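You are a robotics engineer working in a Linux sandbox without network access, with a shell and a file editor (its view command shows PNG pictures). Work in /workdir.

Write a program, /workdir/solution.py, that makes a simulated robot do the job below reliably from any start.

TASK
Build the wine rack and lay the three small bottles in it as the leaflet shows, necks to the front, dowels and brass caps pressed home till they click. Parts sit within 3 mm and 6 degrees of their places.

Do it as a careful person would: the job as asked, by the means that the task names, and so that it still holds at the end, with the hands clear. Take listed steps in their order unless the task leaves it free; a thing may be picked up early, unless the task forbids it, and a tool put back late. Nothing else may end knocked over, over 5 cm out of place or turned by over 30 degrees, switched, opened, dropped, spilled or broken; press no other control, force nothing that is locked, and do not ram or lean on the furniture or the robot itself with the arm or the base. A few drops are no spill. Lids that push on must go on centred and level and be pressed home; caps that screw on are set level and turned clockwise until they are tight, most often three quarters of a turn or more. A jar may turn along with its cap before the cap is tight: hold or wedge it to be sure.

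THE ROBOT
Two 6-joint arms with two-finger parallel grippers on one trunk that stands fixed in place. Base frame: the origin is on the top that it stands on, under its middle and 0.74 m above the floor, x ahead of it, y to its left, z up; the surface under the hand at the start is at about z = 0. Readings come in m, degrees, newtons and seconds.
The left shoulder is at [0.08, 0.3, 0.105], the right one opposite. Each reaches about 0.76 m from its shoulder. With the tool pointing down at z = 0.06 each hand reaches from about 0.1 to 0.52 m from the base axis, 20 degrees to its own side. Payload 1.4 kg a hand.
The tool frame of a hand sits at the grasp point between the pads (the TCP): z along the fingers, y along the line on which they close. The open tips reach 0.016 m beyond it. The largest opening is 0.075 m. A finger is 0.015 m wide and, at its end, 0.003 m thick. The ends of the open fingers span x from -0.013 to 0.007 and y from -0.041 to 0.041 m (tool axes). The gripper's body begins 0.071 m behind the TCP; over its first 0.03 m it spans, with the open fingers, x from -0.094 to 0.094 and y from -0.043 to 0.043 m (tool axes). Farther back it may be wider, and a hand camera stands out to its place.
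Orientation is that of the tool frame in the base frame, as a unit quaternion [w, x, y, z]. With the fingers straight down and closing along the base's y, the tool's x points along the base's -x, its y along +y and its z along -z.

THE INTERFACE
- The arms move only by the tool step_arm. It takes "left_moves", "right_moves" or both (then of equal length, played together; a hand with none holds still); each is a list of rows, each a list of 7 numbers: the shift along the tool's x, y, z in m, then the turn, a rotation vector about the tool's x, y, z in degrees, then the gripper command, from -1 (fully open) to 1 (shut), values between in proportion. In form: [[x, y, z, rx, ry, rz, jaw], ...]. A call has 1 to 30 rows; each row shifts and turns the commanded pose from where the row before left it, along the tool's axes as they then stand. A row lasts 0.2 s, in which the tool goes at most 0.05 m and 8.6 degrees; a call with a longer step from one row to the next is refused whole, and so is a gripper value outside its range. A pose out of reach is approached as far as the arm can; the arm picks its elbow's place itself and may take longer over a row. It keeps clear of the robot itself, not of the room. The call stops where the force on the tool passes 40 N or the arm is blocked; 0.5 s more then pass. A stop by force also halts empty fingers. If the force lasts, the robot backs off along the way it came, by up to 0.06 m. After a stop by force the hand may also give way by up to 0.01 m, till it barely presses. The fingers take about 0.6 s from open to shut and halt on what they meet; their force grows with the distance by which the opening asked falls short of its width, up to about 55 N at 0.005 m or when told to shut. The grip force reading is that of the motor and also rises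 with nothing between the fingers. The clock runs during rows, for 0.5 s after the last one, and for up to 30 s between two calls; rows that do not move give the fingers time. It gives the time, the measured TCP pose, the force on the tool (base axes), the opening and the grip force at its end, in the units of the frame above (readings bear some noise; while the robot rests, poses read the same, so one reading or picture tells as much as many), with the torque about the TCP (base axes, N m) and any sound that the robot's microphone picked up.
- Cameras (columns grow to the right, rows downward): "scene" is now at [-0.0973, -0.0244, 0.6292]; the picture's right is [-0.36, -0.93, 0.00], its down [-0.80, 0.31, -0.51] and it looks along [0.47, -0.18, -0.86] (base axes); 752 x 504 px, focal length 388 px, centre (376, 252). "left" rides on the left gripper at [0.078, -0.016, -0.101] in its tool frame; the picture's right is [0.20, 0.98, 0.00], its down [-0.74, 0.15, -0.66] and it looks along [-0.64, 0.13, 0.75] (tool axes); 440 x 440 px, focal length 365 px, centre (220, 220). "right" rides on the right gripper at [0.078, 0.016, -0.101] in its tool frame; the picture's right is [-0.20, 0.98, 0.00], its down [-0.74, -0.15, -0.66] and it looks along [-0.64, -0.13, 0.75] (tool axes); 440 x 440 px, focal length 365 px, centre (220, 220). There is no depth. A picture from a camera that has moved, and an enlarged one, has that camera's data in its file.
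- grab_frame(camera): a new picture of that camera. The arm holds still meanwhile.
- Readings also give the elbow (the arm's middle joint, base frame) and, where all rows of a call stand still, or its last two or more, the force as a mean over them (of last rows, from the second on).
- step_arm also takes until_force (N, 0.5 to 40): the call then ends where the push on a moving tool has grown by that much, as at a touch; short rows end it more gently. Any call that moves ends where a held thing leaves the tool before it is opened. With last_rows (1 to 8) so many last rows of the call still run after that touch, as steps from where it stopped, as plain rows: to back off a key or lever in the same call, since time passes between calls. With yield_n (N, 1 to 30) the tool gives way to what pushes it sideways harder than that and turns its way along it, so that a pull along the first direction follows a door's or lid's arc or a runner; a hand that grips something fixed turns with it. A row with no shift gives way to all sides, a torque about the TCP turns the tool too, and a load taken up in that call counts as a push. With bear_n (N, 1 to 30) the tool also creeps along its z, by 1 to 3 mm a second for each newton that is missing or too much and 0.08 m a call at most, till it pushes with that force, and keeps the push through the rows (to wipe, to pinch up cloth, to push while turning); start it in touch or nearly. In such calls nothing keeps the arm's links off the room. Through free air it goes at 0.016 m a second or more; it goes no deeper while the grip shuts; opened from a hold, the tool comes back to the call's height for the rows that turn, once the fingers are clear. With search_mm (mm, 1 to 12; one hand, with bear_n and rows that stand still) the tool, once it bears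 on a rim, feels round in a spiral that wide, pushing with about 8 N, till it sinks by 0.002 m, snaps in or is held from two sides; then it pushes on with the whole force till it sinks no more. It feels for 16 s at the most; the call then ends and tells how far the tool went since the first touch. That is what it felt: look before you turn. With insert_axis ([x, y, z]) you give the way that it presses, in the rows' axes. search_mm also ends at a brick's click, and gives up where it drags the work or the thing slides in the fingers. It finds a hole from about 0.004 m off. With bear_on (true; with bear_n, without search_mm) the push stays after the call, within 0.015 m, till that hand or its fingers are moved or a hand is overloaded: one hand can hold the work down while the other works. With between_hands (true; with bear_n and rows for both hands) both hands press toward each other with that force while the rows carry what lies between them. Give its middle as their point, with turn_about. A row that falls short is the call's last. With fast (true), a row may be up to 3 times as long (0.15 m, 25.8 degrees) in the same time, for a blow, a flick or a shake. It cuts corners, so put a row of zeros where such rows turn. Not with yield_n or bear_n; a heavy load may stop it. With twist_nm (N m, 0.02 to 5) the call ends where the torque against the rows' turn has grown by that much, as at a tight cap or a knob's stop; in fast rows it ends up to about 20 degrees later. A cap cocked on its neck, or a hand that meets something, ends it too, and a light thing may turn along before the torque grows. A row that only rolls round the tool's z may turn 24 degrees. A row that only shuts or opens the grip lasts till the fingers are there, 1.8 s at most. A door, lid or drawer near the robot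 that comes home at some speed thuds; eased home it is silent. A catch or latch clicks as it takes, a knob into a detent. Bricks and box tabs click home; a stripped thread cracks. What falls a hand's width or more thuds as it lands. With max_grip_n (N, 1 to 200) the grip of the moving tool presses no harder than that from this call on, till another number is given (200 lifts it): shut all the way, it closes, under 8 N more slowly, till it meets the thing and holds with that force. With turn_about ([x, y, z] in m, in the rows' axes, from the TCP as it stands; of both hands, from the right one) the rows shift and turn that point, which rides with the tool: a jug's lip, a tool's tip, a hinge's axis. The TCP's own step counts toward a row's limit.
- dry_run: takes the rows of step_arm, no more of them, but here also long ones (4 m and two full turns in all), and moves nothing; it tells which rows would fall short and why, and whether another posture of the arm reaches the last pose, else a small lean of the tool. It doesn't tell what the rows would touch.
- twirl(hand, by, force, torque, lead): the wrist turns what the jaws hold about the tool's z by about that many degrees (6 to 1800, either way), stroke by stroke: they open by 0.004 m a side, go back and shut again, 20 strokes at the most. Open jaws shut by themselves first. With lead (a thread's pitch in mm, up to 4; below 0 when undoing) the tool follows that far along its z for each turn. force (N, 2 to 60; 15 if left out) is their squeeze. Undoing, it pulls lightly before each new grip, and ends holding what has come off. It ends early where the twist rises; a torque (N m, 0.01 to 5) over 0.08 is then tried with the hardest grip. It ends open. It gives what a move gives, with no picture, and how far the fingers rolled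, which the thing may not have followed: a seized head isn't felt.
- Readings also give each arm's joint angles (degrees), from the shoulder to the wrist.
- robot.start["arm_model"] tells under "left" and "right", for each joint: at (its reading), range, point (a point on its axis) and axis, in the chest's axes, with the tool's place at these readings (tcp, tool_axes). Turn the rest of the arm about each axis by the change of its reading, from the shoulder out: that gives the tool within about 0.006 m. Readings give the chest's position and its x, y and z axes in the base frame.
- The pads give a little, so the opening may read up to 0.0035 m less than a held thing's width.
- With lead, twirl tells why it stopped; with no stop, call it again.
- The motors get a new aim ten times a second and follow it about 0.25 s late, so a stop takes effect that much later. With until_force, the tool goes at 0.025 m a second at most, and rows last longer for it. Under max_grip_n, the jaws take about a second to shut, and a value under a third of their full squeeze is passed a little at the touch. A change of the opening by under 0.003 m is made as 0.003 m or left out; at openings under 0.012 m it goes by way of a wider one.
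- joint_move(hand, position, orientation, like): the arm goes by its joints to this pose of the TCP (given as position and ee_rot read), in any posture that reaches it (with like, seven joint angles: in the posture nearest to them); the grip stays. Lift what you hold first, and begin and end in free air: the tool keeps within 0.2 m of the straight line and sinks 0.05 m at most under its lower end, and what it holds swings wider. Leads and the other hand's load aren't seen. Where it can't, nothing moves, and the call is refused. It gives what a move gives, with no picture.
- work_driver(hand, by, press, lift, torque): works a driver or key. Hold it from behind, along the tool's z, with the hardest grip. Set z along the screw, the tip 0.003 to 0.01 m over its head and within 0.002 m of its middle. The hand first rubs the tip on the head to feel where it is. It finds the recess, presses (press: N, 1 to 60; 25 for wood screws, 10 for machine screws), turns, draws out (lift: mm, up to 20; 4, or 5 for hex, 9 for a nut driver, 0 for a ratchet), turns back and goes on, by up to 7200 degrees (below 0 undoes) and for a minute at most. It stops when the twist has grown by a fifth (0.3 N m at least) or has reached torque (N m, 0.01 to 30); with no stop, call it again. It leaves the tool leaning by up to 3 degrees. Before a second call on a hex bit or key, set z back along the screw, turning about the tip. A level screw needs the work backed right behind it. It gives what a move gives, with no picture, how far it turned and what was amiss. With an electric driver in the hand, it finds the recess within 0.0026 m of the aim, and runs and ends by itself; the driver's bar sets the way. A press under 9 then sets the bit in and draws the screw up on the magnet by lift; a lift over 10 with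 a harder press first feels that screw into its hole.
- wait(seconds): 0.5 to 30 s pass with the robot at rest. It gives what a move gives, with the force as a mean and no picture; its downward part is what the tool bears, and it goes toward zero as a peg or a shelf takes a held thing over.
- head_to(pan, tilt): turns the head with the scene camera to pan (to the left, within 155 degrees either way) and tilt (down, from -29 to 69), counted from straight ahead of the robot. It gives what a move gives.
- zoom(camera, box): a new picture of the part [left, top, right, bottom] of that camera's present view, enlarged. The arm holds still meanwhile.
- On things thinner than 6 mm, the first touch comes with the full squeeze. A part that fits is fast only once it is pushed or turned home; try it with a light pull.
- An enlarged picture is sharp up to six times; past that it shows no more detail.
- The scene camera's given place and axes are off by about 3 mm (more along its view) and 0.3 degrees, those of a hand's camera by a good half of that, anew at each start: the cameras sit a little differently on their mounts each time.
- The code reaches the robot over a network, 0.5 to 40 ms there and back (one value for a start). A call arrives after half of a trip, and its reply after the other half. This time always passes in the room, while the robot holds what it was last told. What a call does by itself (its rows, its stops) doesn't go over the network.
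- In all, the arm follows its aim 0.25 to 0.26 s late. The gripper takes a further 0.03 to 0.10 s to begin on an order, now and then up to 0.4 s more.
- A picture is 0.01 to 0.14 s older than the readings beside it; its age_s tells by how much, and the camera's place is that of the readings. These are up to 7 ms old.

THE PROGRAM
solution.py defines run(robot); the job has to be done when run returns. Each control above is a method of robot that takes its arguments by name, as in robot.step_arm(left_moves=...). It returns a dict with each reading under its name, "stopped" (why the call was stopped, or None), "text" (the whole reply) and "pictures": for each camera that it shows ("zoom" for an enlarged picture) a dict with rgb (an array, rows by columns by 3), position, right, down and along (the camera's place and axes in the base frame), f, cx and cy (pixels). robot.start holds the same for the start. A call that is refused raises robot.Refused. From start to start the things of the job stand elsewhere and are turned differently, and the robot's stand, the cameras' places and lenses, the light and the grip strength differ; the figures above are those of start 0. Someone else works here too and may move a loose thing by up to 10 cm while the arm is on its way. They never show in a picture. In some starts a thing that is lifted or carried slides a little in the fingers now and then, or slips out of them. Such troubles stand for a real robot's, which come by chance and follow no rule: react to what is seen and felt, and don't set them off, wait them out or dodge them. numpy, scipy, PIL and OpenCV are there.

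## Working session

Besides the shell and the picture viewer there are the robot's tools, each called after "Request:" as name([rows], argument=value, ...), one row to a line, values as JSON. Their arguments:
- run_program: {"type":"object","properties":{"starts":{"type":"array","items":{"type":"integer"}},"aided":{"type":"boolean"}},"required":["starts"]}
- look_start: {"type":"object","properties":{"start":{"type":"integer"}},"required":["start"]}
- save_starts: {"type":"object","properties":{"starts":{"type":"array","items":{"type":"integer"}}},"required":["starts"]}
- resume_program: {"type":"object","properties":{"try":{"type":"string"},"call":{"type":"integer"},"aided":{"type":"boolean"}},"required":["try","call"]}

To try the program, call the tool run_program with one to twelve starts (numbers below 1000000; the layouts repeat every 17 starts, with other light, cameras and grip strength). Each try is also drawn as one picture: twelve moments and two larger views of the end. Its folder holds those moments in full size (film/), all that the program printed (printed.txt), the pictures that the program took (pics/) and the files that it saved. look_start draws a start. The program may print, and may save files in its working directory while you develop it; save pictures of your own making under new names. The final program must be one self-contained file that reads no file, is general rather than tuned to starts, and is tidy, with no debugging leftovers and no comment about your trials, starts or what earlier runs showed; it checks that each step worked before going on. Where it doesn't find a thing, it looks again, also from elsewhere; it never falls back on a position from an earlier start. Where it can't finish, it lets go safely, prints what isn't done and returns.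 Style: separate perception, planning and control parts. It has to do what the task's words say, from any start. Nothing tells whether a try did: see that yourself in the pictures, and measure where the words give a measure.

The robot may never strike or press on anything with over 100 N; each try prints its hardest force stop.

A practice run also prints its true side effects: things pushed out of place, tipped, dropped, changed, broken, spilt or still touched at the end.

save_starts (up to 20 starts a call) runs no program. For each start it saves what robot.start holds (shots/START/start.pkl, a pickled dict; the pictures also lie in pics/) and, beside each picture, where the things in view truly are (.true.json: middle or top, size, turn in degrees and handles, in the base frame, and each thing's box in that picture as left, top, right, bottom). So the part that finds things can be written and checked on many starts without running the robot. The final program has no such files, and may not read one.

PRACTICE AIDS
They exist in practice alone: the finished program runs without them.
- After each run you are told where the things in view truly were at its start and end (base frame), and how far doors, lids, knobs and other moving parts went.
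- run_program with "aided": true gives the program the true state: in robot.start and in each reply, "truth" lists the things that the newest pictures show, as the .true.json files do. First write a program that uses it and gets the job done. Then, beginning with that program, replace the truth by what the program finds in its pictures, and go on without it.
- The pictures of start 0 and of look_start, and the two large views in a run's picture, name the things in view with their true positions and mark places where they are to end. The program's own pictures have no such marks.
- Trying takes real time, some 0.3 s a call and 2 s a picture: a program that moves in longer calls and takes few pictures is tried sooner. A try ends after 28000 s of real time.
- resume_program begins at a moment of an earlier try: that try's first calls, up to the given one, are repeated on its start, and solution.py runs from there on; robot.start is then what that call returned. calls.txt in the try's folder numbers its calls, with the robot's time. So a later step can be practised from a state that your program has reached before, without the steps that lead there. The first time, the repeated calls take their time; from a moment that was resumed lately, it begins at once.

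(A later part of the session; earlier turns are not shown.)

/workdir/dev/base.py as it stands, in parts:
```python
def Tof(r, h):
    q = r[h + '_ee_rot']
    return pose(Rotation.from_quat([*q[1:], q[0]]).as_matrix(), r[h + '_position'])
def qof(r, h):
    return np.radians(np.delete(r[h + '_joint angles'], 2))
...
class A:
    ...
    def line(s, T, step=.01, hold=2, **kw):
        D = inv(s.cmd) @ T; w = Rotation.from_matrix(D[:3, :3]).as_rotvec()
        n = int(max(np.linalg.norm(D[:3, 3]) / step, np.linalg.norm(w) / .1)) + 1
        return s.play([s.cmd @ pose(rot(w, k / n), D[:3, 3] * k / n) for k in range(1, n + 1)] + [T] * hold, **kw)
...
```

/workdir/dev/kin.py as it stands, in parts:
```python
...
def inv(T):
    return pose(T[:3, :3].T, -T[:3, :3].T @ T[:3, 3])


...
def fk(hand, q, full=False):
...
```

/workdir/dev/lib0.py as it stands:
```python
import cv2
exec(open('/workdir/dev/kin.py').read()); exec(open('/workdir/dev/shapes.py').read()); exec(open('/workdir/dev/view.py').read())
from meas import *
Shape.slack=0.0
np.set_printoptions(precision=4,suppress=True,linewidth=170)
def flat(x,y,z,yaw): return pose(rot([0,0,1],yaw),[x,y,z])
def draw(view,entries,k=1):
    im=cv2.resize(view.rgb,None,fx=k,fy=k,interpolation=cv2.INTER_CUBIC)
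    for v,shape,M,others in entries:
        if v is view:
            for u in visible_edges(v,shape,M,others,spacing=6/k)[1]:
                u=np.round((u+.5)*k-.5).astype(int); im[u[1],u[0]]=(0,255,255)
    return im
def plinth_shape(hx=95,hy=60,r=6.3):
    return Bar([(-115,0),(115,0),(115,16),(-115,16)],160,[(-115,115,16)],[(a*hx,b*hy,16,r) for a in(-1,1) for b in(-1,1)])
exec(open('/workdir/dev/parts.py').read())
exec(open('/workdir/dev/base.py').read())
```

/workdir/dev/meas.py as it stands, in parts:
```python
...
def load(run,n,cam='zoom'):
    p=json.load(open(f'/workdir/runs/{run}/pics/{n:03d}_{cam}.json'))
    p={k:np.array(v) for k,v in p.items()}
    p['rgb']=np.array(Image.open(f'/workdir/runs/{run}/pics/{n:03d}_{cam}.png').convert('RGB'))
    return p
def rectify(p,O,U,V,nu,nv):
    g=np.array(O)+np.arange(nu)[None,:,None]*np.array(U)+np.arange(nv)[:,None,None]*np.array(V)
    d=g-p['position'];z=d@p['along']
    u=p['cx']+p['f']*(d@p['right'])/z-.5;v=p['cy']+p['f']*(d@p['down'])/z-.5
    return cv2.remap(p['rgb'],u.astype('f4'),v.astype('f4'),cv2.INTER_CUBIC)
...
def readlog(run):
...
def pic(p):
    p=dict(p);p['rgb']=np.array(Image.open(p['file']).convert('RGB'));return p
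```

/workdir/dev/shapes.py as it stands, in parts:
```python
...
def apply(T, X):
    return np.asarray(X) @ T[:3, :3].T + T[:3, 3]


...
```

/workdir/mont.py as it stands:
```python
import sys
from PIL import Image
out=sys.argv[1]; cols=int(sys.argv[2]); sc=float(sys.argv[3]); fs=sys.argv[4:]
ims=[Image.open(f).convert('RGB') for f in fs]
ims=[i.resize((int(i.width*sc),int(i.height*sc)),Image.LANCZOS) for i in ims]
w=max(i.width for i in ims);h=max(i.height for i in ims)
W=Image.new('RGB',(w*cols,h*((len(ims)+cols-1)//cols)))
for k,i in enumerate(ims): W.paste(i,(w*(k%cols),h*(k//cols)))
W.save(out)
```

```bash
cd /workdir; cat dev/e5.py; ls runs/008_start0 runs/008_start0/pics; cat runs/008_start0/printed.txt | head -60; cat dev/c4.py; cat dev/c1.py
```

```text
def run(robot):
    robot = Logged(robot)
    R = A(robot, 'right')
    rad = np.radians
    robot.head_to(pan=-12, tilt=55)
    p = robot.grab_frame(camera='scene')['pictures']['scene']
    eye = np.array(p['position']); P = np.array([.27, -.08, .2]); sight = (P - eye) / np.linalg.norm(P - eye)
    for axis, sgn in [(1, 1), (1, -1), (0, -1)]:
        best = None
        for a in np.arange(0, 6.28, .1):
            u = np.cross(sight, [0, 0, 1]); u /= np.linalg.norm(u); z = rot(sight, a) @ u
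            Rt = np.c_[np.cross(sgn * sight, z), sgn * sight, z] if axis == 1 else np.c_[sgn * sight, np.cross(z, sgn * sight), z]
            T = pose(Rt, P); m = margin(ik('right', T))
            if m > .05 and (best is None or m > best[0]): best = (m, T)
        if best is None: continue
        T = best[1]; R.goq(rad([20, 0, 80, 50, 90, 0]), 0); R.go(T, 5)
        for jaw in (-1, .4):
            R.jaw = jaw; R.play([R.cmd] * 4); zoom_at(robot, 'scene', p, (T @ [-.01, 0, -.05, 1])[:3], p['f'] ** -1 * 1150)
    R.go(pose(tool_rot(.7, .1), [.24, -.13, .12]), 2)
    for jaw in (-1, -.5, .1, .4, .7, 1):
        R.jaw = jaw; r = R.play([R.cmd] * 4); robot.grab_frame(camera='right'); print(jaw, r['right_finger_gap'], r['right_grip_force'])
    q0 = rad([20, 0, 85, 50, 90, 0]); R.goq(q0); R.jm(fk('right', q0))
    for d in ([20, 0, 0, 0, 0, 20], [0, 15, -15, 0, 25, 0], [0, 0, 0, -25, 0, 0]):
        for n in (5,):
            for a, b in ((q0, q0 + rad(d)), (q0 + rad(d), q0)):
                r = R.play([fk('right', a + (b - a) * k / n) for k in range(1, n + 1)]); e = [np.degrees(qof(r, 'right') - b)]
                for k in range(2): r = R.play([R.cmd]); e.append(np.degrees(qof(r, 'right') - b))
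                print(d, np.round(e, 1).tolist())
    # push the plinth near its far left corner towards the right
    T = pose(tool_rot(.7, .15), [.31, -.055, .1]); R.go(T); R.jm(T); T[2, 3] = .024; r = R.line(T); print(r['right_position'], r['right_force'])
    for k in range(5):
        T = T.copy(); T[1, 3] -= .03; r = R.line(T, step=.005); print(r['right_position'], r['right_force'])
    T = T.copy(); T[2, 3] = .12; R.line(T); R.goq(rad([-60, 0, 80, 60, 90, 0])); robot.grab_frame(camera='scene')
runs/008_start0:
calls.txt
film
film.png
log.pkl
pics
printed.txt
solution.py

runs/008_start0/pics:
000_left.json
000_left.png
000_right.json
000_right.png
000_scene.json
000_scene.png
003_scene.json
003_scene.png
008_zoom.json
008_zoom.png
010_zoom.json
010_zoom.png
016_zoom.json
016_zoom.png
018_zoom.json
018_zoom.png
022_right.json
022_right.png
024_right.json
024_right.png
027_right.json
027_right.png
029_right.json
029_right.png
031_right.json
031_right.png
033_right.json
033_right.png
071_scene.json
071_scene.png
-1 0.0748 0.0
-0.5 0.0567 0.1
0.1 0.0338 0.2
0.4 0.0227 0.1
0.7 0.0116 0.2
1 0.0 42.5
[20, 0, 0, 0, 0, 20] [[-0.3, 0.3, 0.6, 1.0, -0.6, -1.7], [-0.3, 0.3, 0.6, 1.0, -0.6, -0.6], [-0.3, 0.3, 0.6, 1.0, -0.6, -0.6]]
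[20, 0, 0, 0, 0, 20] [[0.4, 0.6, 0.2, 0.9, -0.2, 1.5], [0.4, 0.6, 0.2, 0.9, -0.1, 0.9], [0.4, 0.6, 0.2, 0.9, -0.1, 0.9]]
[0, 15, -15, 0, 25, 0] [[0.4, -1.2, 2.2, 0.5, -1.8, 0.7], [0.4, -1.1, 2.1, 0.5, -0.5, 0.7], [0.4, -1.1, 2.1, 0.5, -0.5, 0.7]]
[0, 15, -15, 0, 25, 0] [[0.3, 1.1, -1.1, 0.2, 1.7, 0.7], [0.3, 1.1, -1.0, 0.2, 0.7, 0.7], [0.3, 1.1, -1.0, 0.2, 0.7, 0.7]]
[0, 0, 0, -25, 0, 0] [[0.4, 1.0, -0.5, 1.3, 0.6, 0.7], [0.3, 1.0, -0.5, 1.0, 0.6, 0.7], [0.3, 1.0, -0.5, 1.0, 0.6, 0.7]]
[0, 0, 0, -25, 0, 0] [[0.3, 1.0, -0.4, -2.2, 0.6, 0.5], [0.3, 1.0, -0.4, -1.4, 0.6, 0.5], [0.3, 1.0, -0.4, -1.4, 0.6, 0.5]]
[0.3128, -0.055, 0.034] [1.4, -0.2, 3.8]
[0.3082, -0.0794, 0.0188] [5.7, 8.0, -0.2]
[0.3142, -0.0903, 0.0228] [4.9, 10.0, 0.3]
[0.327, -0.113, 0.0288] [6.1, 10.2, 1.5]
[0.3266, -0.1536, 0.0304] [5.9, 7.7, 3.2]
[0.315, -0.1972, 0.0222] [5.4, 4.1, 0.0]
from lib0 import *
from scipy.optimize import least_squares
np.set_printoptions(precision=2)
exec(open('c3.py').read().split('for run in')[0].split('precision=2)')[1])
for run in ['006_start0','006_start17']:
  D=pickle.load(open(f'cal_{run}.pkl','rb'))
  for h in ['right','left']:
    d=[o for o in D if o['h']==h]
    X=np.mean([inv(o['Tr'])@o['Cr'] for o in d],0);u,_,vt=np.linalg.svd(X[:3,:3]);X[:3,:3]=u@vt
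    prev=None;dr=np.zeros(6)
    for i,o in enumerate(d):
        o['qq']=ik(h,o['Cr']@inv(X));o['g']=grav(h,o['qq'])
        if prev is not None:
            dq=o['qq']-prev
            if np.abs(dq).max()<.06: dr=-(1 if i%8==1 else -1)*np.array([1,-1,-1,1,1,1.])
            else: dr=np.tanh(dq/.03)
        o['dir']=dr;prev=o['qq']
    d=[o for o in d if o['sup']>.7 and o['sd'][:3].max()<.0015]
    for name,use in [('base',[0,1,2,3]),('base+dir',[0,1,2,3,5]),('base+gain',[0,1,2,3,6]),('base+sin',[0,1,2,3,7,8]),('all',[0,1,2,3,4,5,6,7,8])]:
        m=np.zeros((9,6));m[use]=1
        sig=np.array([[.03]*6,[.002]*3+[.005]*3,[.003,.003,.003,.02,.02,.02],[.02]*3+[.02]*3,[.01]*6,[.01]*6,[.02]*6,[.02]*6,[.02]*6])
        def res(p,raw=False):
            P=np.zeros((9,6));P[use]=p.reshape(-1,6);P*=sig;r=[]
            for o in d:
                q=o['qq']
                Tm=twist(P[3])@fk(h,q+P[0]+P[2]*o['g']+P[4]*np.tanh(o['g']/.1)+P[5]*o['dir']+P[6]*(q-REF)+P[7]*np.sin(q)+P[8]*np.cos(q))@X@twist(P[1])
                Tt=o['C']@inv(X);Tm=Tm@inv(X)
                r.append(np.r_[(Tt-Tm)[:3,3]*1e3,np.degrees(untwist(inv(Tm)@Tt)[3:])])
            r=np.array(r)
            return r if raw else np.r_[(r/[.5,.5,.5,.15,.15,.15]).ravel(),p.ravel()]
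        s=least_squares(res,np.zeros(6*len(use)),loss='soft_l1',max_nfev=15);P=np.zeros((9,6));P[use]=s.x.reshape(-1,6);P*=sig;r=res(s.x,True)
        print(run,h,len(d),name,'rms',r.std(0))
        if name=='base+dir': print('    off',np.degrees(P[0]),'cam',P[1,:3]*1e3,np.degrees(P[1,3:]),'sag',np.degrees(P[2]),'\n    base',P[3,:3]*1e3,np.degrees(P[3,3:]),'dir',np.degrees(P[5]))
from lib0 import *
import sys
S=SHAPES;rad=np.radians
B=lambda y:pose(rot([0,1,0],-np.pi/2),[.469,y,.043])
objs=[(S['plinth'],flat(.2032,-.1315,0,rad(-17)-.0055))]+[(S[n],flat(x,.125,.009,-np.pi/2)) for n,x in [('low back rail',.313),('low neck rail',.361),('top back rail',.409),('top neck rail',.457)]]
objs+=[(S['post'],flat(.263,y,.009,0)) for y in (.094,.156,.218)]+[(S['post'],flat(.371,-.019,0,0))]+[(S['bottle'],B(y)) for y in(-.345,-.425,-.505)]+[(S['cap'],flat(.223,y,.009,0)) for y in(-.394,-.456,-.518)]+[(S['cap'],flat(.206,-.335,.009,0))]
def ents(v,T):
    Ms=[(s,inv(T)@P) for s,P in objs]
    Ms=[(s,M) for s,M in Ms if M[2,3]>-.05 and np.abs(M[:2,3]).max()<.7*M[2,3]+.2]
    return [(v,s,M,[m for m in Ms if m[1] is not M]) for s,M in Ms]
def solve(v,T):
    maps=edge_maps(v,2.5)*v.mask;best=(-1,)
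    pad=60;maps=np.pad(maps,((0,0),(pad,pad),(pad,pad)))
    for roll in np.radians([-4,-2,0,2,4]):
        T1=T@twist([0,0,0,0,0,roll])
        e=[visible_edges(v,s,M,o,8) for _,s,M,o in ents(v,T1)]
        uv,n,W=[np.concatenate([x[k] for x in e]) for k in(1,2,3)]
        sc=np.zeros((2*pad+1,)*2,'f4')
        for (u,w),b,k in zip(np.round(uv).astype(int),direction_bins(n),W): sc+=k*maps[b,w:w+2*pad+1,u:u+2*pad+1]
        sc/=W.sum()+1e-9;j,i=np.unravel_index(sc.argmax(),sc.shape)
        if sc.max()>best[0]: best=(sc.max(),[0,0,0,(j-pad)/v.f,-(i-pad)/v.f,roll])
    ins=v.inside
    v.inside=lambda uv,border=3: ins(uv)&(sample(v.mask,uv)>.5)
    p,C,s=fit(lambda p:ents(v,T@twist(p)),[.02]*3+[.1]*3,[.01,.008,.006,.004,.003,.002,.001,.001],start=best[1])
    s=np.array(s);return T@twist(p),np.sqrt(np.diag(C)),(s[:,0]*s[:,1]).sum()/s[:,1].sum(),s[:,1].sum()
run=sys.argv[1];log=readlog(run);out=[]
for h in ['right','left']:
    last=None;rs=[]
    for n,name,kw,r in log:
        if 'left_position' in r: last=r
        if name=='grab_frame' and kw['camera']==h: rs.append({**last,**r})
    V=[View(pic(r['pictures'][h])) for r in rs]
    st=np.array([v.rgb.mean(-1) for v in V]);m=np.percentile(st,75,axis=0)<85
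    mask=(1-cv2.dilate(m.astype('u1'),np.ones((9,9)))).astype('f4');cv2.imwrite(f'/workdir/pics/mask_{h}.png',(mask*255).astype('u1'))
    for r,v in zip(rs,V):
        v.mask=mask;T,sd,sup,n=solve(v,v.T)
        out.append(dict(h=h,q=qof(r,h),Tr=Tof(r,h),Cr=v.T,C=T,sd=sd,sup=sup,n=n,F=r[h+'_force'],M=r[h+'_wrist_torque']));v._slopes={}
pickle.dump(out,open(f'cal_{run}.pkl','wb'))
```

View /workdir/start0/pics/000_scene.png

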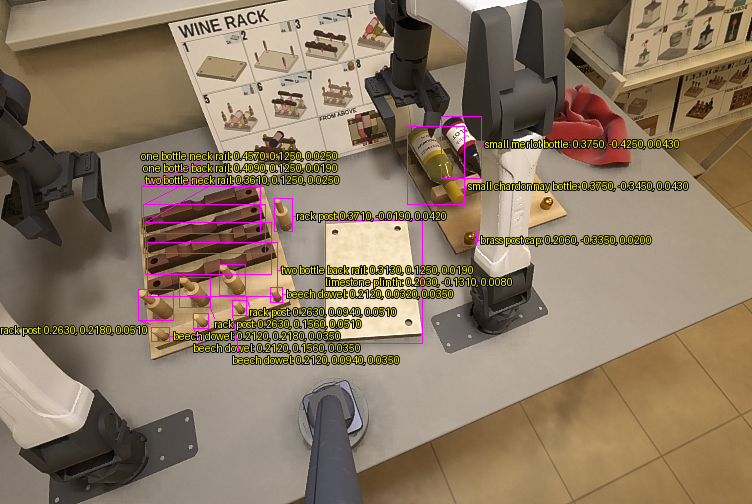

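```bash
cd /workdir; python mont.py pics/m.png 2 1 runs/008_start0/pics/0{08,10,16,18}_zoom.png && python mont.py pics/m2.png 3 1 runs/008_start0/pics/0{22,24,27,29,31,33}_right.png && echo ok
```

```text
ok
```

View /workdir/pics/m.png

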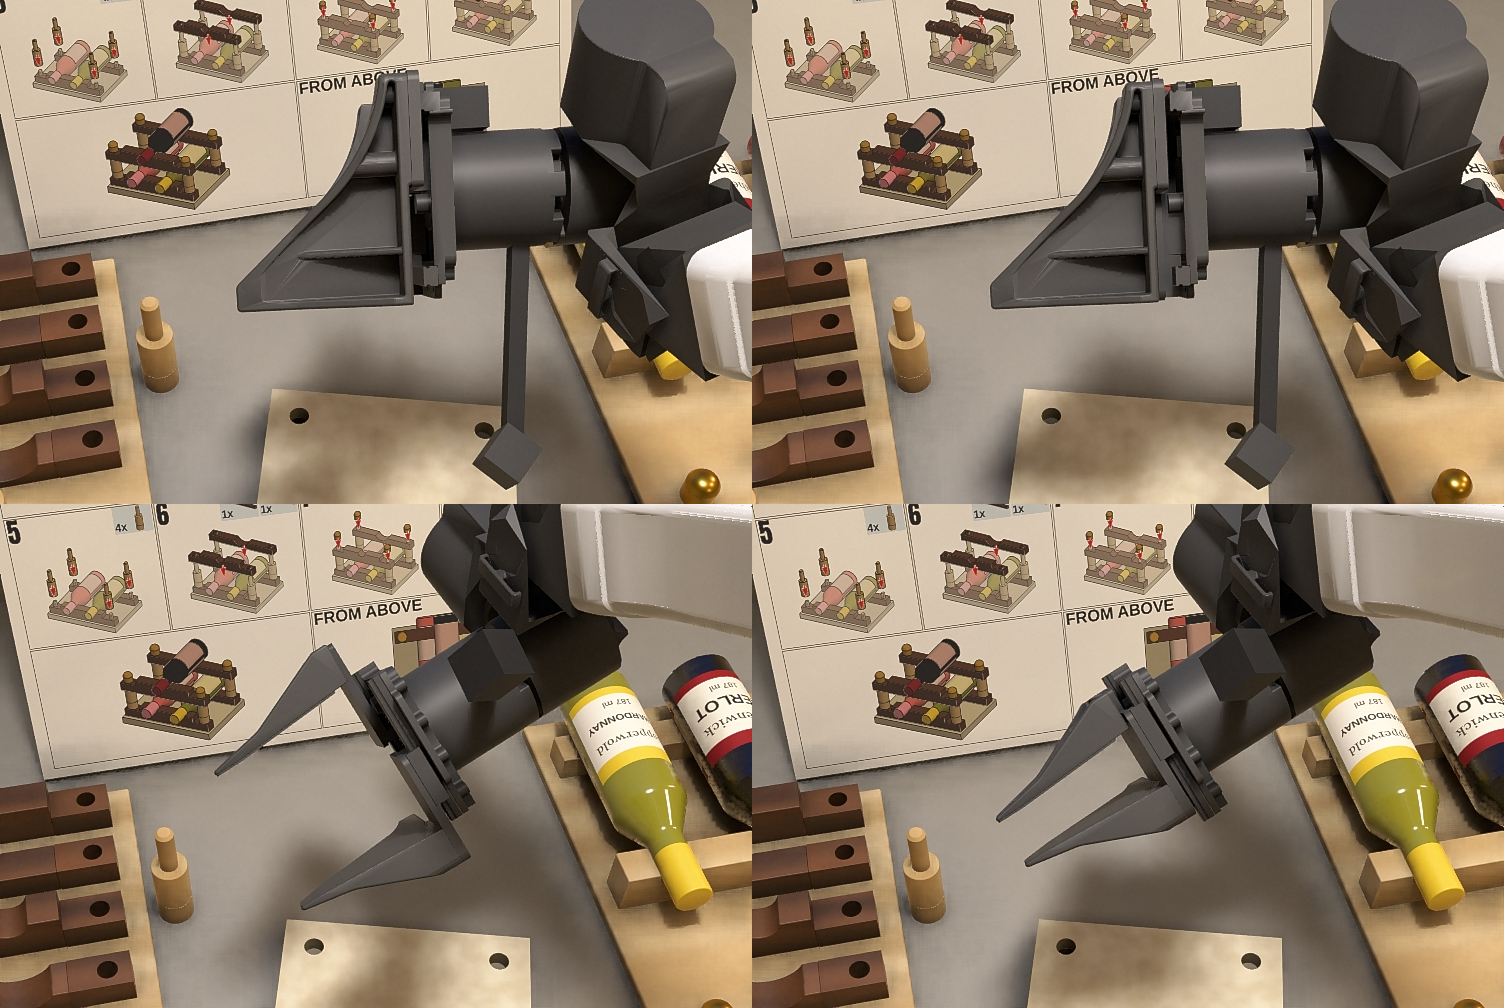

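View /workdir/pics/m2.png

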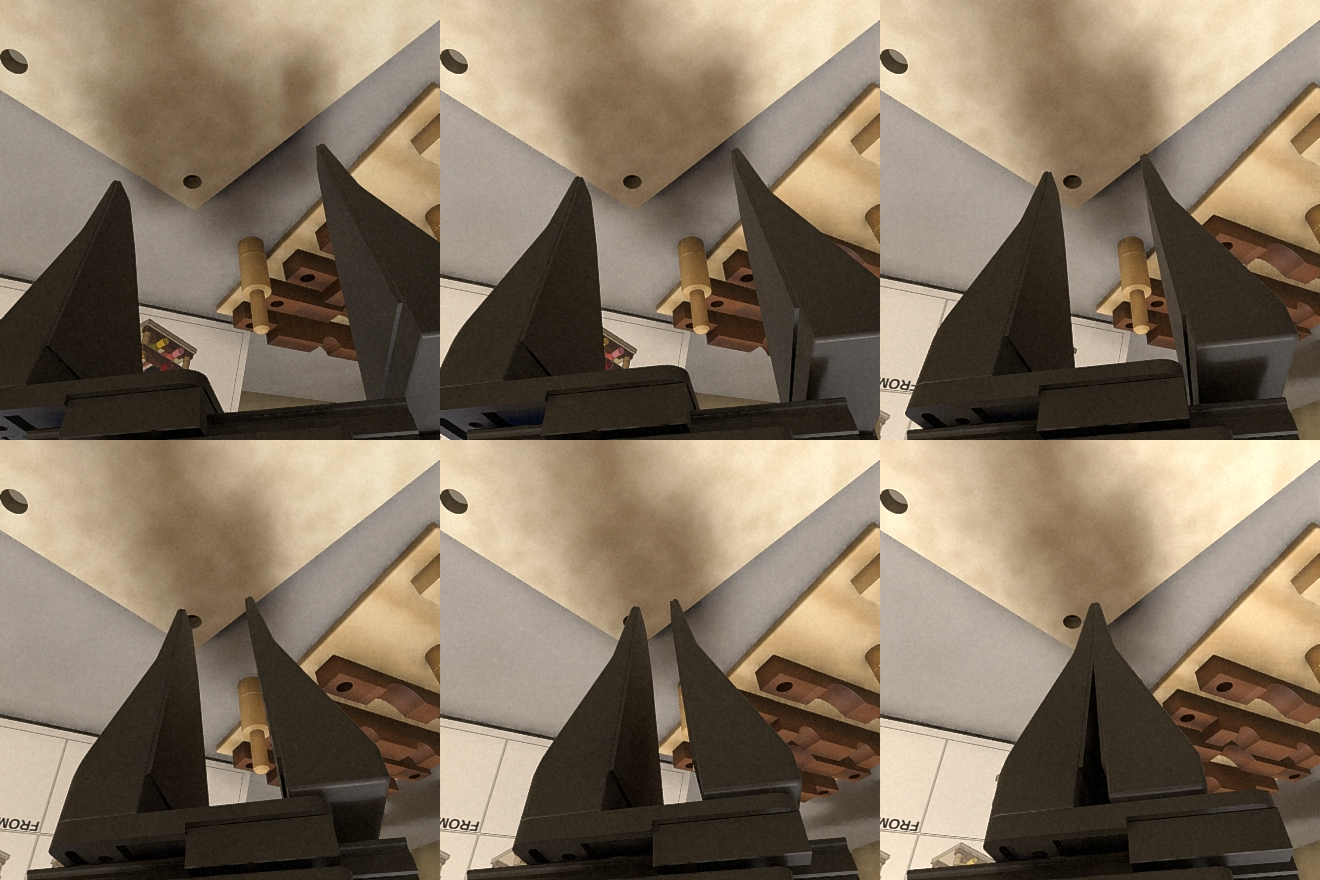

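```bash
cd /workdir/dev; cat > f1.py <<'E'
from lib0 import *
log=readlog('008')
last=None;out=[]
for n,name,kw,r in log:
    if 'right_position' in r: last=r
    if name=='zoom':
        p=pic(r['pictures']['zoom']);p={k:(np.array(v) if k!='file' else v) for k,v in p.items()}
        T=Tof(last,'right');gap=last['right_finger_gap']
        eye=apply(inv(T),p['position']);print(n,eye,gap)
        s=.00025
        if abs(eye[1])>abs(eye[0]):
            y=np.sign(eye[1])*(gap/2+.002)
            O=apply(T,[-.11,y,.04]);im=rectify(p,O,-T[:3,2]*s,T[:3,0]*s,800,840)
            lab=lambda i:-110+i*10
        else:
            O=apply(T,[.005,-.1,.04]);im=rectify(p,O,-T[:3,2]*s,T[:3,1]*s,800,840)
            lab=lambda i:-100+i*10
        im=np.clip(im*1.6,0,255).astype('u1')
        for i in range(0,21):
            cv2.line(im,(0,i*40),(800,i*40),(0,160,255),1) if i%1==0 else 0
            cv2.putText(im,str(lab(i)),(2,i*40-2),0,.4,(255,0,0),1)
            cv2.line(im,(i*40,0),(i*40,840),(0,160,255),1);cv2.putText(im,str(40-i*10),(i*40+2,835),0,.4,(255,0,0),1)
        out.append(im)
Image.fromarray(np.hstack([out[1],out[3]])).save('../pics/m.png')
E
python f1.py
```

```text
7 [ 0.0026  0.5692 -0.0054] 0.0751
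9 [ 0.0035  0.569  -0.0057] 0.0227
13 [ 0.5656  0.0239 -0.0108] 0.0751
15 [ 0.5659  0.0205 -0.0105] 0.023
```

View /workdir/pics/m.png

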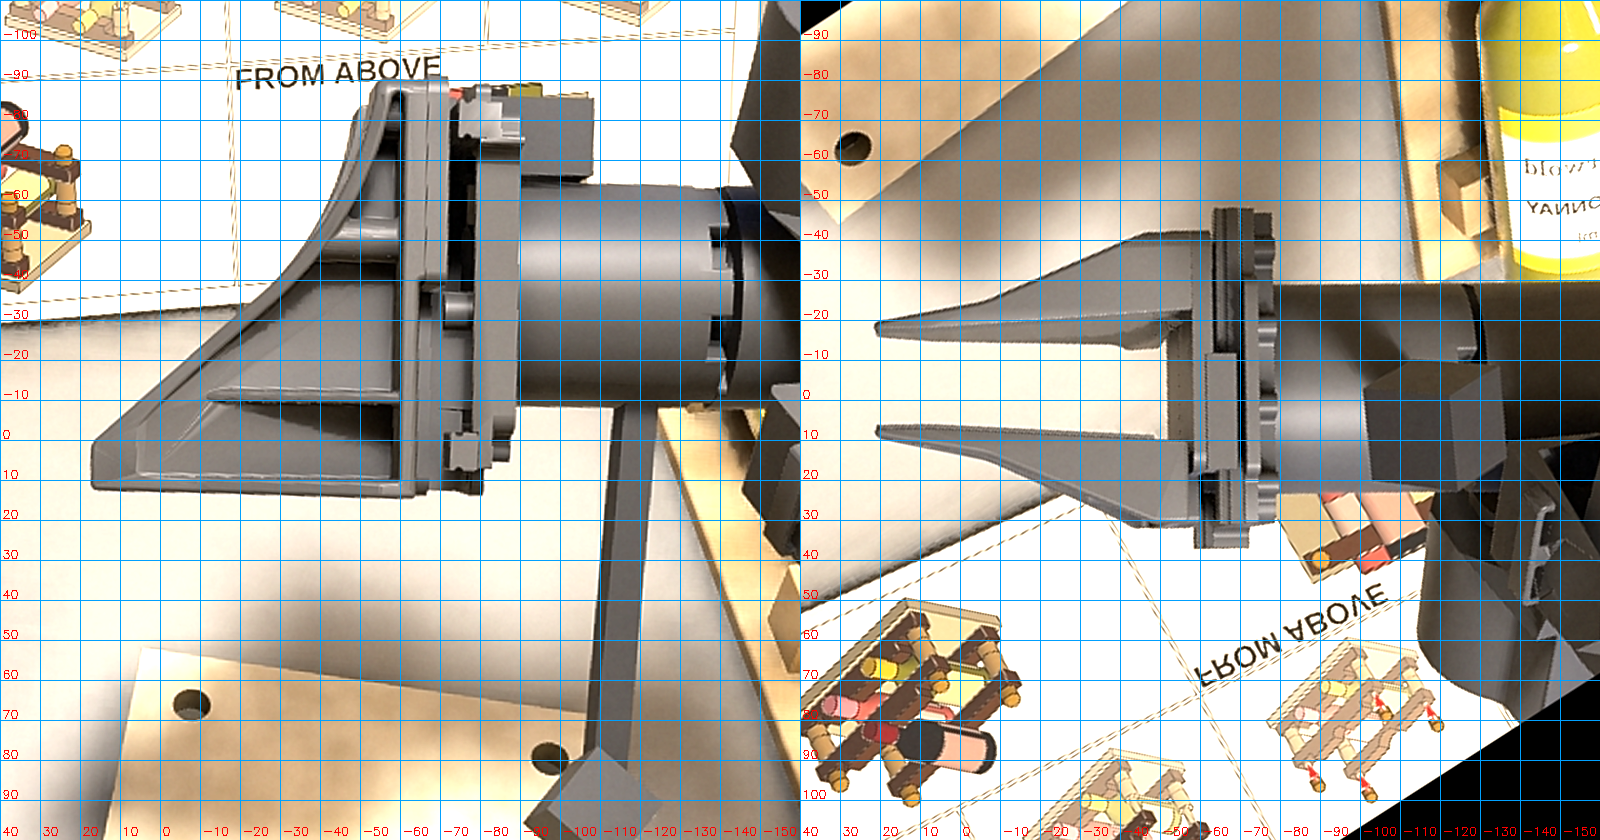

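```bash
cd /workdir
cd dev; cat c3.py | head -14; cat e4.py; python - <<'E'
from lib0 import *
log=readlog('008')
n,name,kw,r=log[6]
print(r['text']); print([k for k in r])
print(open('/workdir/layouts.txt').read()[:2500])
E
```

```text
from lib0 import *
from scipy.optimize import least_squares
np.set_printoptions(precision=2)
def grav(h,q):
    T,P,A=fk(h,q,True)
    pts=[((P[1]+P[2])/2,1.2,1),((P[2]+P[3])/2,1.0,2),(P[4],.45,3),(P[5],.35,4),(apply(T,[-.035,0,-.095]),.6,5)]
    return np.array([sum(np.cross(c-P[j],[0,0,-9.81*m])@A[j] for c,m,k in pts if k>=j) for j in range(6)])
for run in ['006_start0','006_start17']:
  D=pickle.load(open(f'cal_{run}.pkl','rb'))
  for h in ['right','left']:
    d=[o for o in D if o['h']==h and o['sup']>.7 and o['sd'][:3].max()<.0015]
    X=np.mean([inv(o['Tr'])@o['Cr'] for o in d],0);u,_,vt=np.linalg.svd(X[:3,:3]);X[:3,:3]=u@vt
    for o in d: o['qq']=ik(h,o['Cr']@inv(X));o['g']=grav(h,o['qq'])
    for name,use in [('off',[0,1]),('off+sag',[0,1,2]),('off+sag+base',[0,1,2,3]),('off+sag+play',[0,1,2,4])]:

def run(robot):
    robot = Logged(robot)
    R = A(robot, 'right')
    rad = np.radians
    rng = np.random.default_rng(1)
    out = []
    def seq(tag, qs):
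        r = R.play([fk('right', q) for q in qs]); out.append((tag, np.array(qs), r))
    for P in [pose(tool_rot(.5, rad(10)), [.36, -.12, .09]), pose(tool_rot(.7, rad(10)), [.2, -.17, .09])]:
        q0 = ik('right', P); R.goq(q0)
        for tag, amp, n, hold in [('r4', 2.5, 4, 3), ('r2', 2.5, 2, 3), ('r8', 2.5, 8, 3), ('r1', 2.0, 1, 3)]:
            for s in (1, -1):
                for i in range(4):
                    q = q0 + rad(rng.uniform(-.7, .7, 6)); d = s * rad(amp) * np.array([1, 1, -1, 1, 1, 1])
                    seq((tag, s), [q - d] * 4 + [q - d * (1 - k / n) for k in range(1, n + 1)] + [q] * hold)
                    if i == 0: seq((tag + 'w', s), [q] * 10)
        for tag, amp, n, per in [('d1', 1.6, 20, 1), ('d2', 1.3, 12, 2)]:
            for i in range(6):
                q = q0 + rad(rng.uniform(-.7, .7, 6)); d = rad(amp) * np.array([1, 1, -1, 1, 1, 1])
                seq((tag, 1), [q + d * (-1) ** k * (1 - k / n) for k in range(n) for _ in range(per)] + [q] * 2)
        for j in range(6):
            for s in (1, -1):
                for k in range(1, 11):
                    q = q0.copy(); q[j] += rad(.25 * k if s > 0 else 2.5 - .3 * k)
                    seq(('creep', j), [q] * 2)
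    pickle.dump(out, open('out.pkl', 'wb'))
t: 8.8
left_position: [0.3976, 0.2928, 0.113]
left_ee_rot: [-0.005, -0.003, 1.0, -0.007]
left_force: [0.1, -0.1, 0.2]
left_mean force: [-0.14, -0.03, -0.14]
left_wrist_torque: [-0.01, 0.0, 0.01]
left_finger_gap: 0.0751
left_grip_force: 0.0
left_joint angles: [0.7, 25.2, 0.0, 76.6, 78.8, 89.2, 1.1]
left_elbow: [0.1919, 0.298, 0.3439]
right_position: [0.2708, -0.0785, 0.1986]
right_ee_rot: [0.283, -0.194, 0.693, 0.634]
right_force: [2.4, 3.0, 0.9]
right_mean force: [2.76, 2.59, 1.09]
right_wrist_torque: [-0.03, 0.01, -0.03]
right_finger_gap: 0.0751
right_grip_force: 0.1
right_joint angles: [13.6, -20.7, 0.0, 150.8, -34.7, 22.2, 45.2]
right_elbow: [-0.011, -0.3171, 0.352]
right joints allow a turn about the tool's z of: [70.0, -160.0]
chest position: [0.0, -0.0001, 0.105]
chest axes: [[1.0, 0.0, 0.0], [0.0, 1.0, 0.0], [0.0, 0.0, 1.0]]
head pan, tilt: [-12.0, 54.9]
['stopped', 'text', 't', 'left_position', 'left_ee_rot', 'left_force', 'left_mean force', 'left_wrist_torque', 'left_finger_gap', 'left_grip_force', 'left_joint angles', 'left_elbow', 'right_position', 'right_ee_rot', 'right_force', 'right_mean force', 'right_wrist_torque', 'right_finger_gap', 'right_grip_force', 'right_joint angles', 'right_elbow', "right joints allow a turn about the tool's z of", 'chest position', 'chest axes', 'head pan, tilt', 'pictures']
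== start 0 {'position': [-0.0973, -0.0244, 0.6292], 'right': [-0.3631, -0.9317, 0.0], 'down': [-0.8029, 0.3129, -0.5073], 'along': [0.4727, -0.1842, -0.8618], 'f': 388.0, 'cx': 376.0, 'cy': 252.0, 'age_s': 0.032}
   beech dowel [0.212, 0.032, 0.035] -90.0 0 [0.012, 0.012, 0.048] 
   beech dowel [0.212, 0.094, 0.035] -90.0 0 [0.012, 0.012, 0.048] 
   beech dowel [0.212, 0.156, 0.035] -90.0 0 [0.012, 0.012, 0.048] 
   beech dowel [0.212, 0.218, 0.035] -90.0 0 [0.012, 0.012, 0.048] 
   brass post cap [0.206, -0.335, 0.02] -15.0 0 [0.021, 0.021, 0.022] 
   limestone plinth [0.203, -0.131, 0.008] -17.0 0 [0.23, 0.16, 0.016] 
   one bottle back rail [0.409, 0.125, 0.019] -90.0 0 [0.22, 0.024, 0.02] 
   one bottle neck rail [0.457, 0.125, 0.025] -90.0 0 [0.22, 0.024, 0.032] 
   rack post [0.263, 0.094, 0.051] -90.0 0 [0.024, 0.024, 0.083] 
   rack post [0.263, 0.156, 0.051] -90.0 0 [0.024, 0.024, 0.083] 
   rack post [0.263, 0.218, 0.051] -90.0 0 [0.024, 0.024, 0.083] 
   rack post [0.371, -0.019, 0.042] 98.0 0 [0.024, 0.024, 0.083] 
   small chardonnay bottle [0.375, -0.345, 0.043] -90.0 90 [0.052, 0.052, 0.19] 
   small merlot bottle [0.375, -0.425, 0.043] -90.0 90 [0.052, 0.052, 0.19] 
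   two bottle back rail [0.313, 0.125, 0.019] -90.0 0 [0.22, 0.024, 0.02] 
   two bottle neck rail [0.361, 0.125, 0.025] -90.0 0 [0.22, 0.024, 0.032] 
== start 1 {'position': [-0.0915, -0.0114, 0.6315], 'right': [-0.1642, -0.9864, 0.0], 'down': [-0.8319, 0.1384, -0.5374], 'along': [0.5301, -0.0882, -0.8434], 'f': 351.0, 'cx': 376.0, 'cy': 252.0, 'age_s': 0.039}
   beech dowel [0.194, 0.011, 0.015] 22.0 90 [0.012, 0.012, 0.048] 
   beech dowel [0.212, 0.094, 0.035] -90.0 0 [0.012, 0.012, 0.048] 
   beech dowel [0.212, 0.156, 0.035] -90.0 0 [0.012, 0.012, 0.048] 
   beech dowel [0.212, 0.218, 0.035] -90.0 0 [0.012, 0.012, 0.048] 
   brass post cap [0.223, -0.332, 0.02] -90.0 0 [0.021, 0.021, 0.022] 
   limestone plinth [0.355, -0.158, 0.008] -170.0 0 [0.23, 0.16, 0.016] 
   one bottle back rail [0.409, 0.125, 0.019] -90.0 0 [0.22, 0.024, 0.02] 
   one bottle neck rail [0.474, 0.233, 0.025] 97.0 0 [0.22, 0.024, 0.032] 
   rack post [0.188, -0.043, 0.042] 64.0 0 [0.024, 0.024, 0.083] 
   rack post [0.248, 0.165, 0.051] 100.0 0 [0.024, 0.024, 0.083] 
   rack post [0.252, 0.113, 0.051] 44.0 0 [0.024, 0.024, 0.083] 
   rack post [0.263, 0.218, 0.051] -90.0 0 [0.024, 0.024, 0.083] 
   small chardonnay bottle [0.375, -0.345, 0.043] -90.0 90 [0.052, 0.052, 0.19] 
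   small merlot bottle [0
```

```bash
cd /workdir/dev; cat > k1.py <<'E'
from lib0 import *
import glob
f=glob.glob('/workdir/runs/007*/out.pkl')[0]
out=pickle.load(open(f,'rb'))
X=[];Y=[]
for tag,qs,r in out:
    q=qof(r,'right');T,P,A=fk('right',q,True)
    J=np.c_[np.cross(A,T[:3,3]-P),A]
    F=r.get('right_mean force',r['right_force'])
    tau=J@np.r_[F,r['right_wrist_torque']]
    X.append(q-qs[-1]);Y.append(tau)
X=np.array(X);Y=np.array(Y)
for j in range(6):
    a=np.polyfit(X[:,j],Y[:,j],1);print(j,a,np.std(Y[:,j]-np.polyval(a,X[:,j])),Y[:,j].std())
print(np.linalg.lstsq(np.c_[X,np.ones(len(X))],Y,rcond=None)[0].round(1))
E
python k1.py; grep plinth ../layouts.txt; grep -v -e '== ' ../layouts.txt | grep -e dowel -e 'rack post' | awk '$(NF-3)!=0' 
```

```text
0 [24.0811 -0.0574] 0.21502427928459852 0.2697006290959502
1 [-15.2003   0.3435] 0.4666994262109197 0.49589355382431155
2 [118.8349  -0.2145] 0.6999004430896917 1.3295971437420737
3 [-43.4661  -0.2053] 0.7088004858102623 0.8339217998869232
4 [-6.642   0.0216] 0.17657871476149684 0.18470286575197542
5 [ 7.3191 -0.0105] 0.07227190172319273 0.10758059143376827
[[ 26.7  10.5  39.3  27.6 -17.9   2.3]
 [  0.1  10.3 -17.8 -27.9   0.7  -0.3]
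 [ -7.5  51.2 113.6  57.3   7.8  -4.3]
 [  5.    0.6  -9.9  -3.   -3.    1.5]
 [ -5.1  -1.4  -3.7  -2.1   9.3  -1.8]
 [ -5.   -2.3   0.5  -0.1   1.    4.9]
 [ -0.   -0.1  -0.1   0.    0.    0. ]]
   limestone plinth [0.203, -0.131, 0.008] -17.0 0 [0.23, 0.16, 0.016] 
   limestone plinth [0.355, -0.158, 0.008] -170.0 0 [0.23, 0.16, 0.016] 
   limestone plinth [0.31, -0.161, 0.008] 158.0 0 [0.23, 0.16, 0.016] 
   limestone plinth [0.311, -0.185, 0.008] -177.0 0 [0.23, 0.16, 0.016] 
   limestone plinth [0.296, -0.207, 0.008] -86.0 0 [0.23, 0.16, 0.016] 
   limestone plinth [0.246, -0.099, 0.008] -89.0 0 [0.23, 0.16, 0.016] 
   limestone plinth [0.199, -0.111, 0.008] 10.0 0 [0.23, 0.16, 0.016] 
   limestone plinth [0.307, -0.161, 0.008] -91.0 0 [0.23, 0.16, 0.016] 
   limestone plinth [0.228, -0.125, 0.008] -174.0 0 [0.23, 0.16, 0.016] 
   limestone plinth [0.261, -0.209, 0.008] 13.0 0 [0.23, 0.16, 0.016] 
   limestone plinth [0.253, -0.139, 0.008] 97.0 0 [0.23, 0.16, 0.016] 
   limestone plinth [0.292, -0.16, 0.008] -168.0 0 [0.23, 0.16, 0.016] 
   limestone plinth [0.279, -0.15, 0.008] -27.0 0 [0.23, 0.16, 0.016] 
   limestone plinth [0.295, -0.149, 0.008] 163.0 0 [0.23, 0.16, 0.016] 
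   limestone plinth [0.212, -0.144, 0.008] 7.0 0 [0.23, 0.16, 0.016] 
   limestone plinth [0.365, -0.157, 0.008] 102.0 0 [0.23, 0.16, 0.016] 
   limestone plinth [0.218, -0.129, 0.008] 171.0 0 [0.23, 0.16, 0.016] 
   beech dowel [0.194, 0.011, 0.015] 22.0 90 [0.012, 0.012, 0.048] 
   beech dowel [0.193, -0.035, 0.006] 67.0 90 [0.012, 0.012, 0.048] 
   rack post [0.265, -0.047, 0.025] -10.0 70 [0.024, 0.024, 0.083] 
   rack post [0.241, -0.09, 0.026] 70.0 69 [0.024, 0.024, 0.083] 
   beech dowel [0.13, 0.234, 0.006] 179.0 90 [0.012, 0.012, 0.048] 
   beech dowel [0.158, 0.099, 0.006] 2.0 90 [0.012, 0.012, 0.048] 
   rack post [0.257, -0.04, 0.027] -179.0 66 [0.024, 0.024, 0.083] 
   beech dowel [0.235, 0.04, 0.015] -46.0 90 [0.012, 0.012, 0.048] 
   beech dowel [0.192, 0.021, 0.015] -178.0 90 [0.012, 0.012, 0.048] 
   rack post [0.241, -0.057, 0.017] 0.0 82 [0.024, 0.024, 0.083] 
   beech dowel [0.09, 0.148, 0.006] 168.0 90 [0.012, 0.012, 0.048] 
   beech dowel [0.232, 0.232, 0.015] 5.0 90 [0.012, 0.012, 0.048] 
   beech dowel [0.18, 0.14, 0.006] 176.0 90 [0.012, 0.012, 0.048] 
   rack post [0.193, -0.051, 0.019] -173.0 79 [0.024, 0.024, 0.083] 
   beech dowel [0.239, -0.027, 0.006] 126.0 90 [0.012, 0.012, 0.048] 
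   beech dowel [0.224, 0.007, 0.015] 63.0 90 [0.012, 0.012, 0.048] 
```

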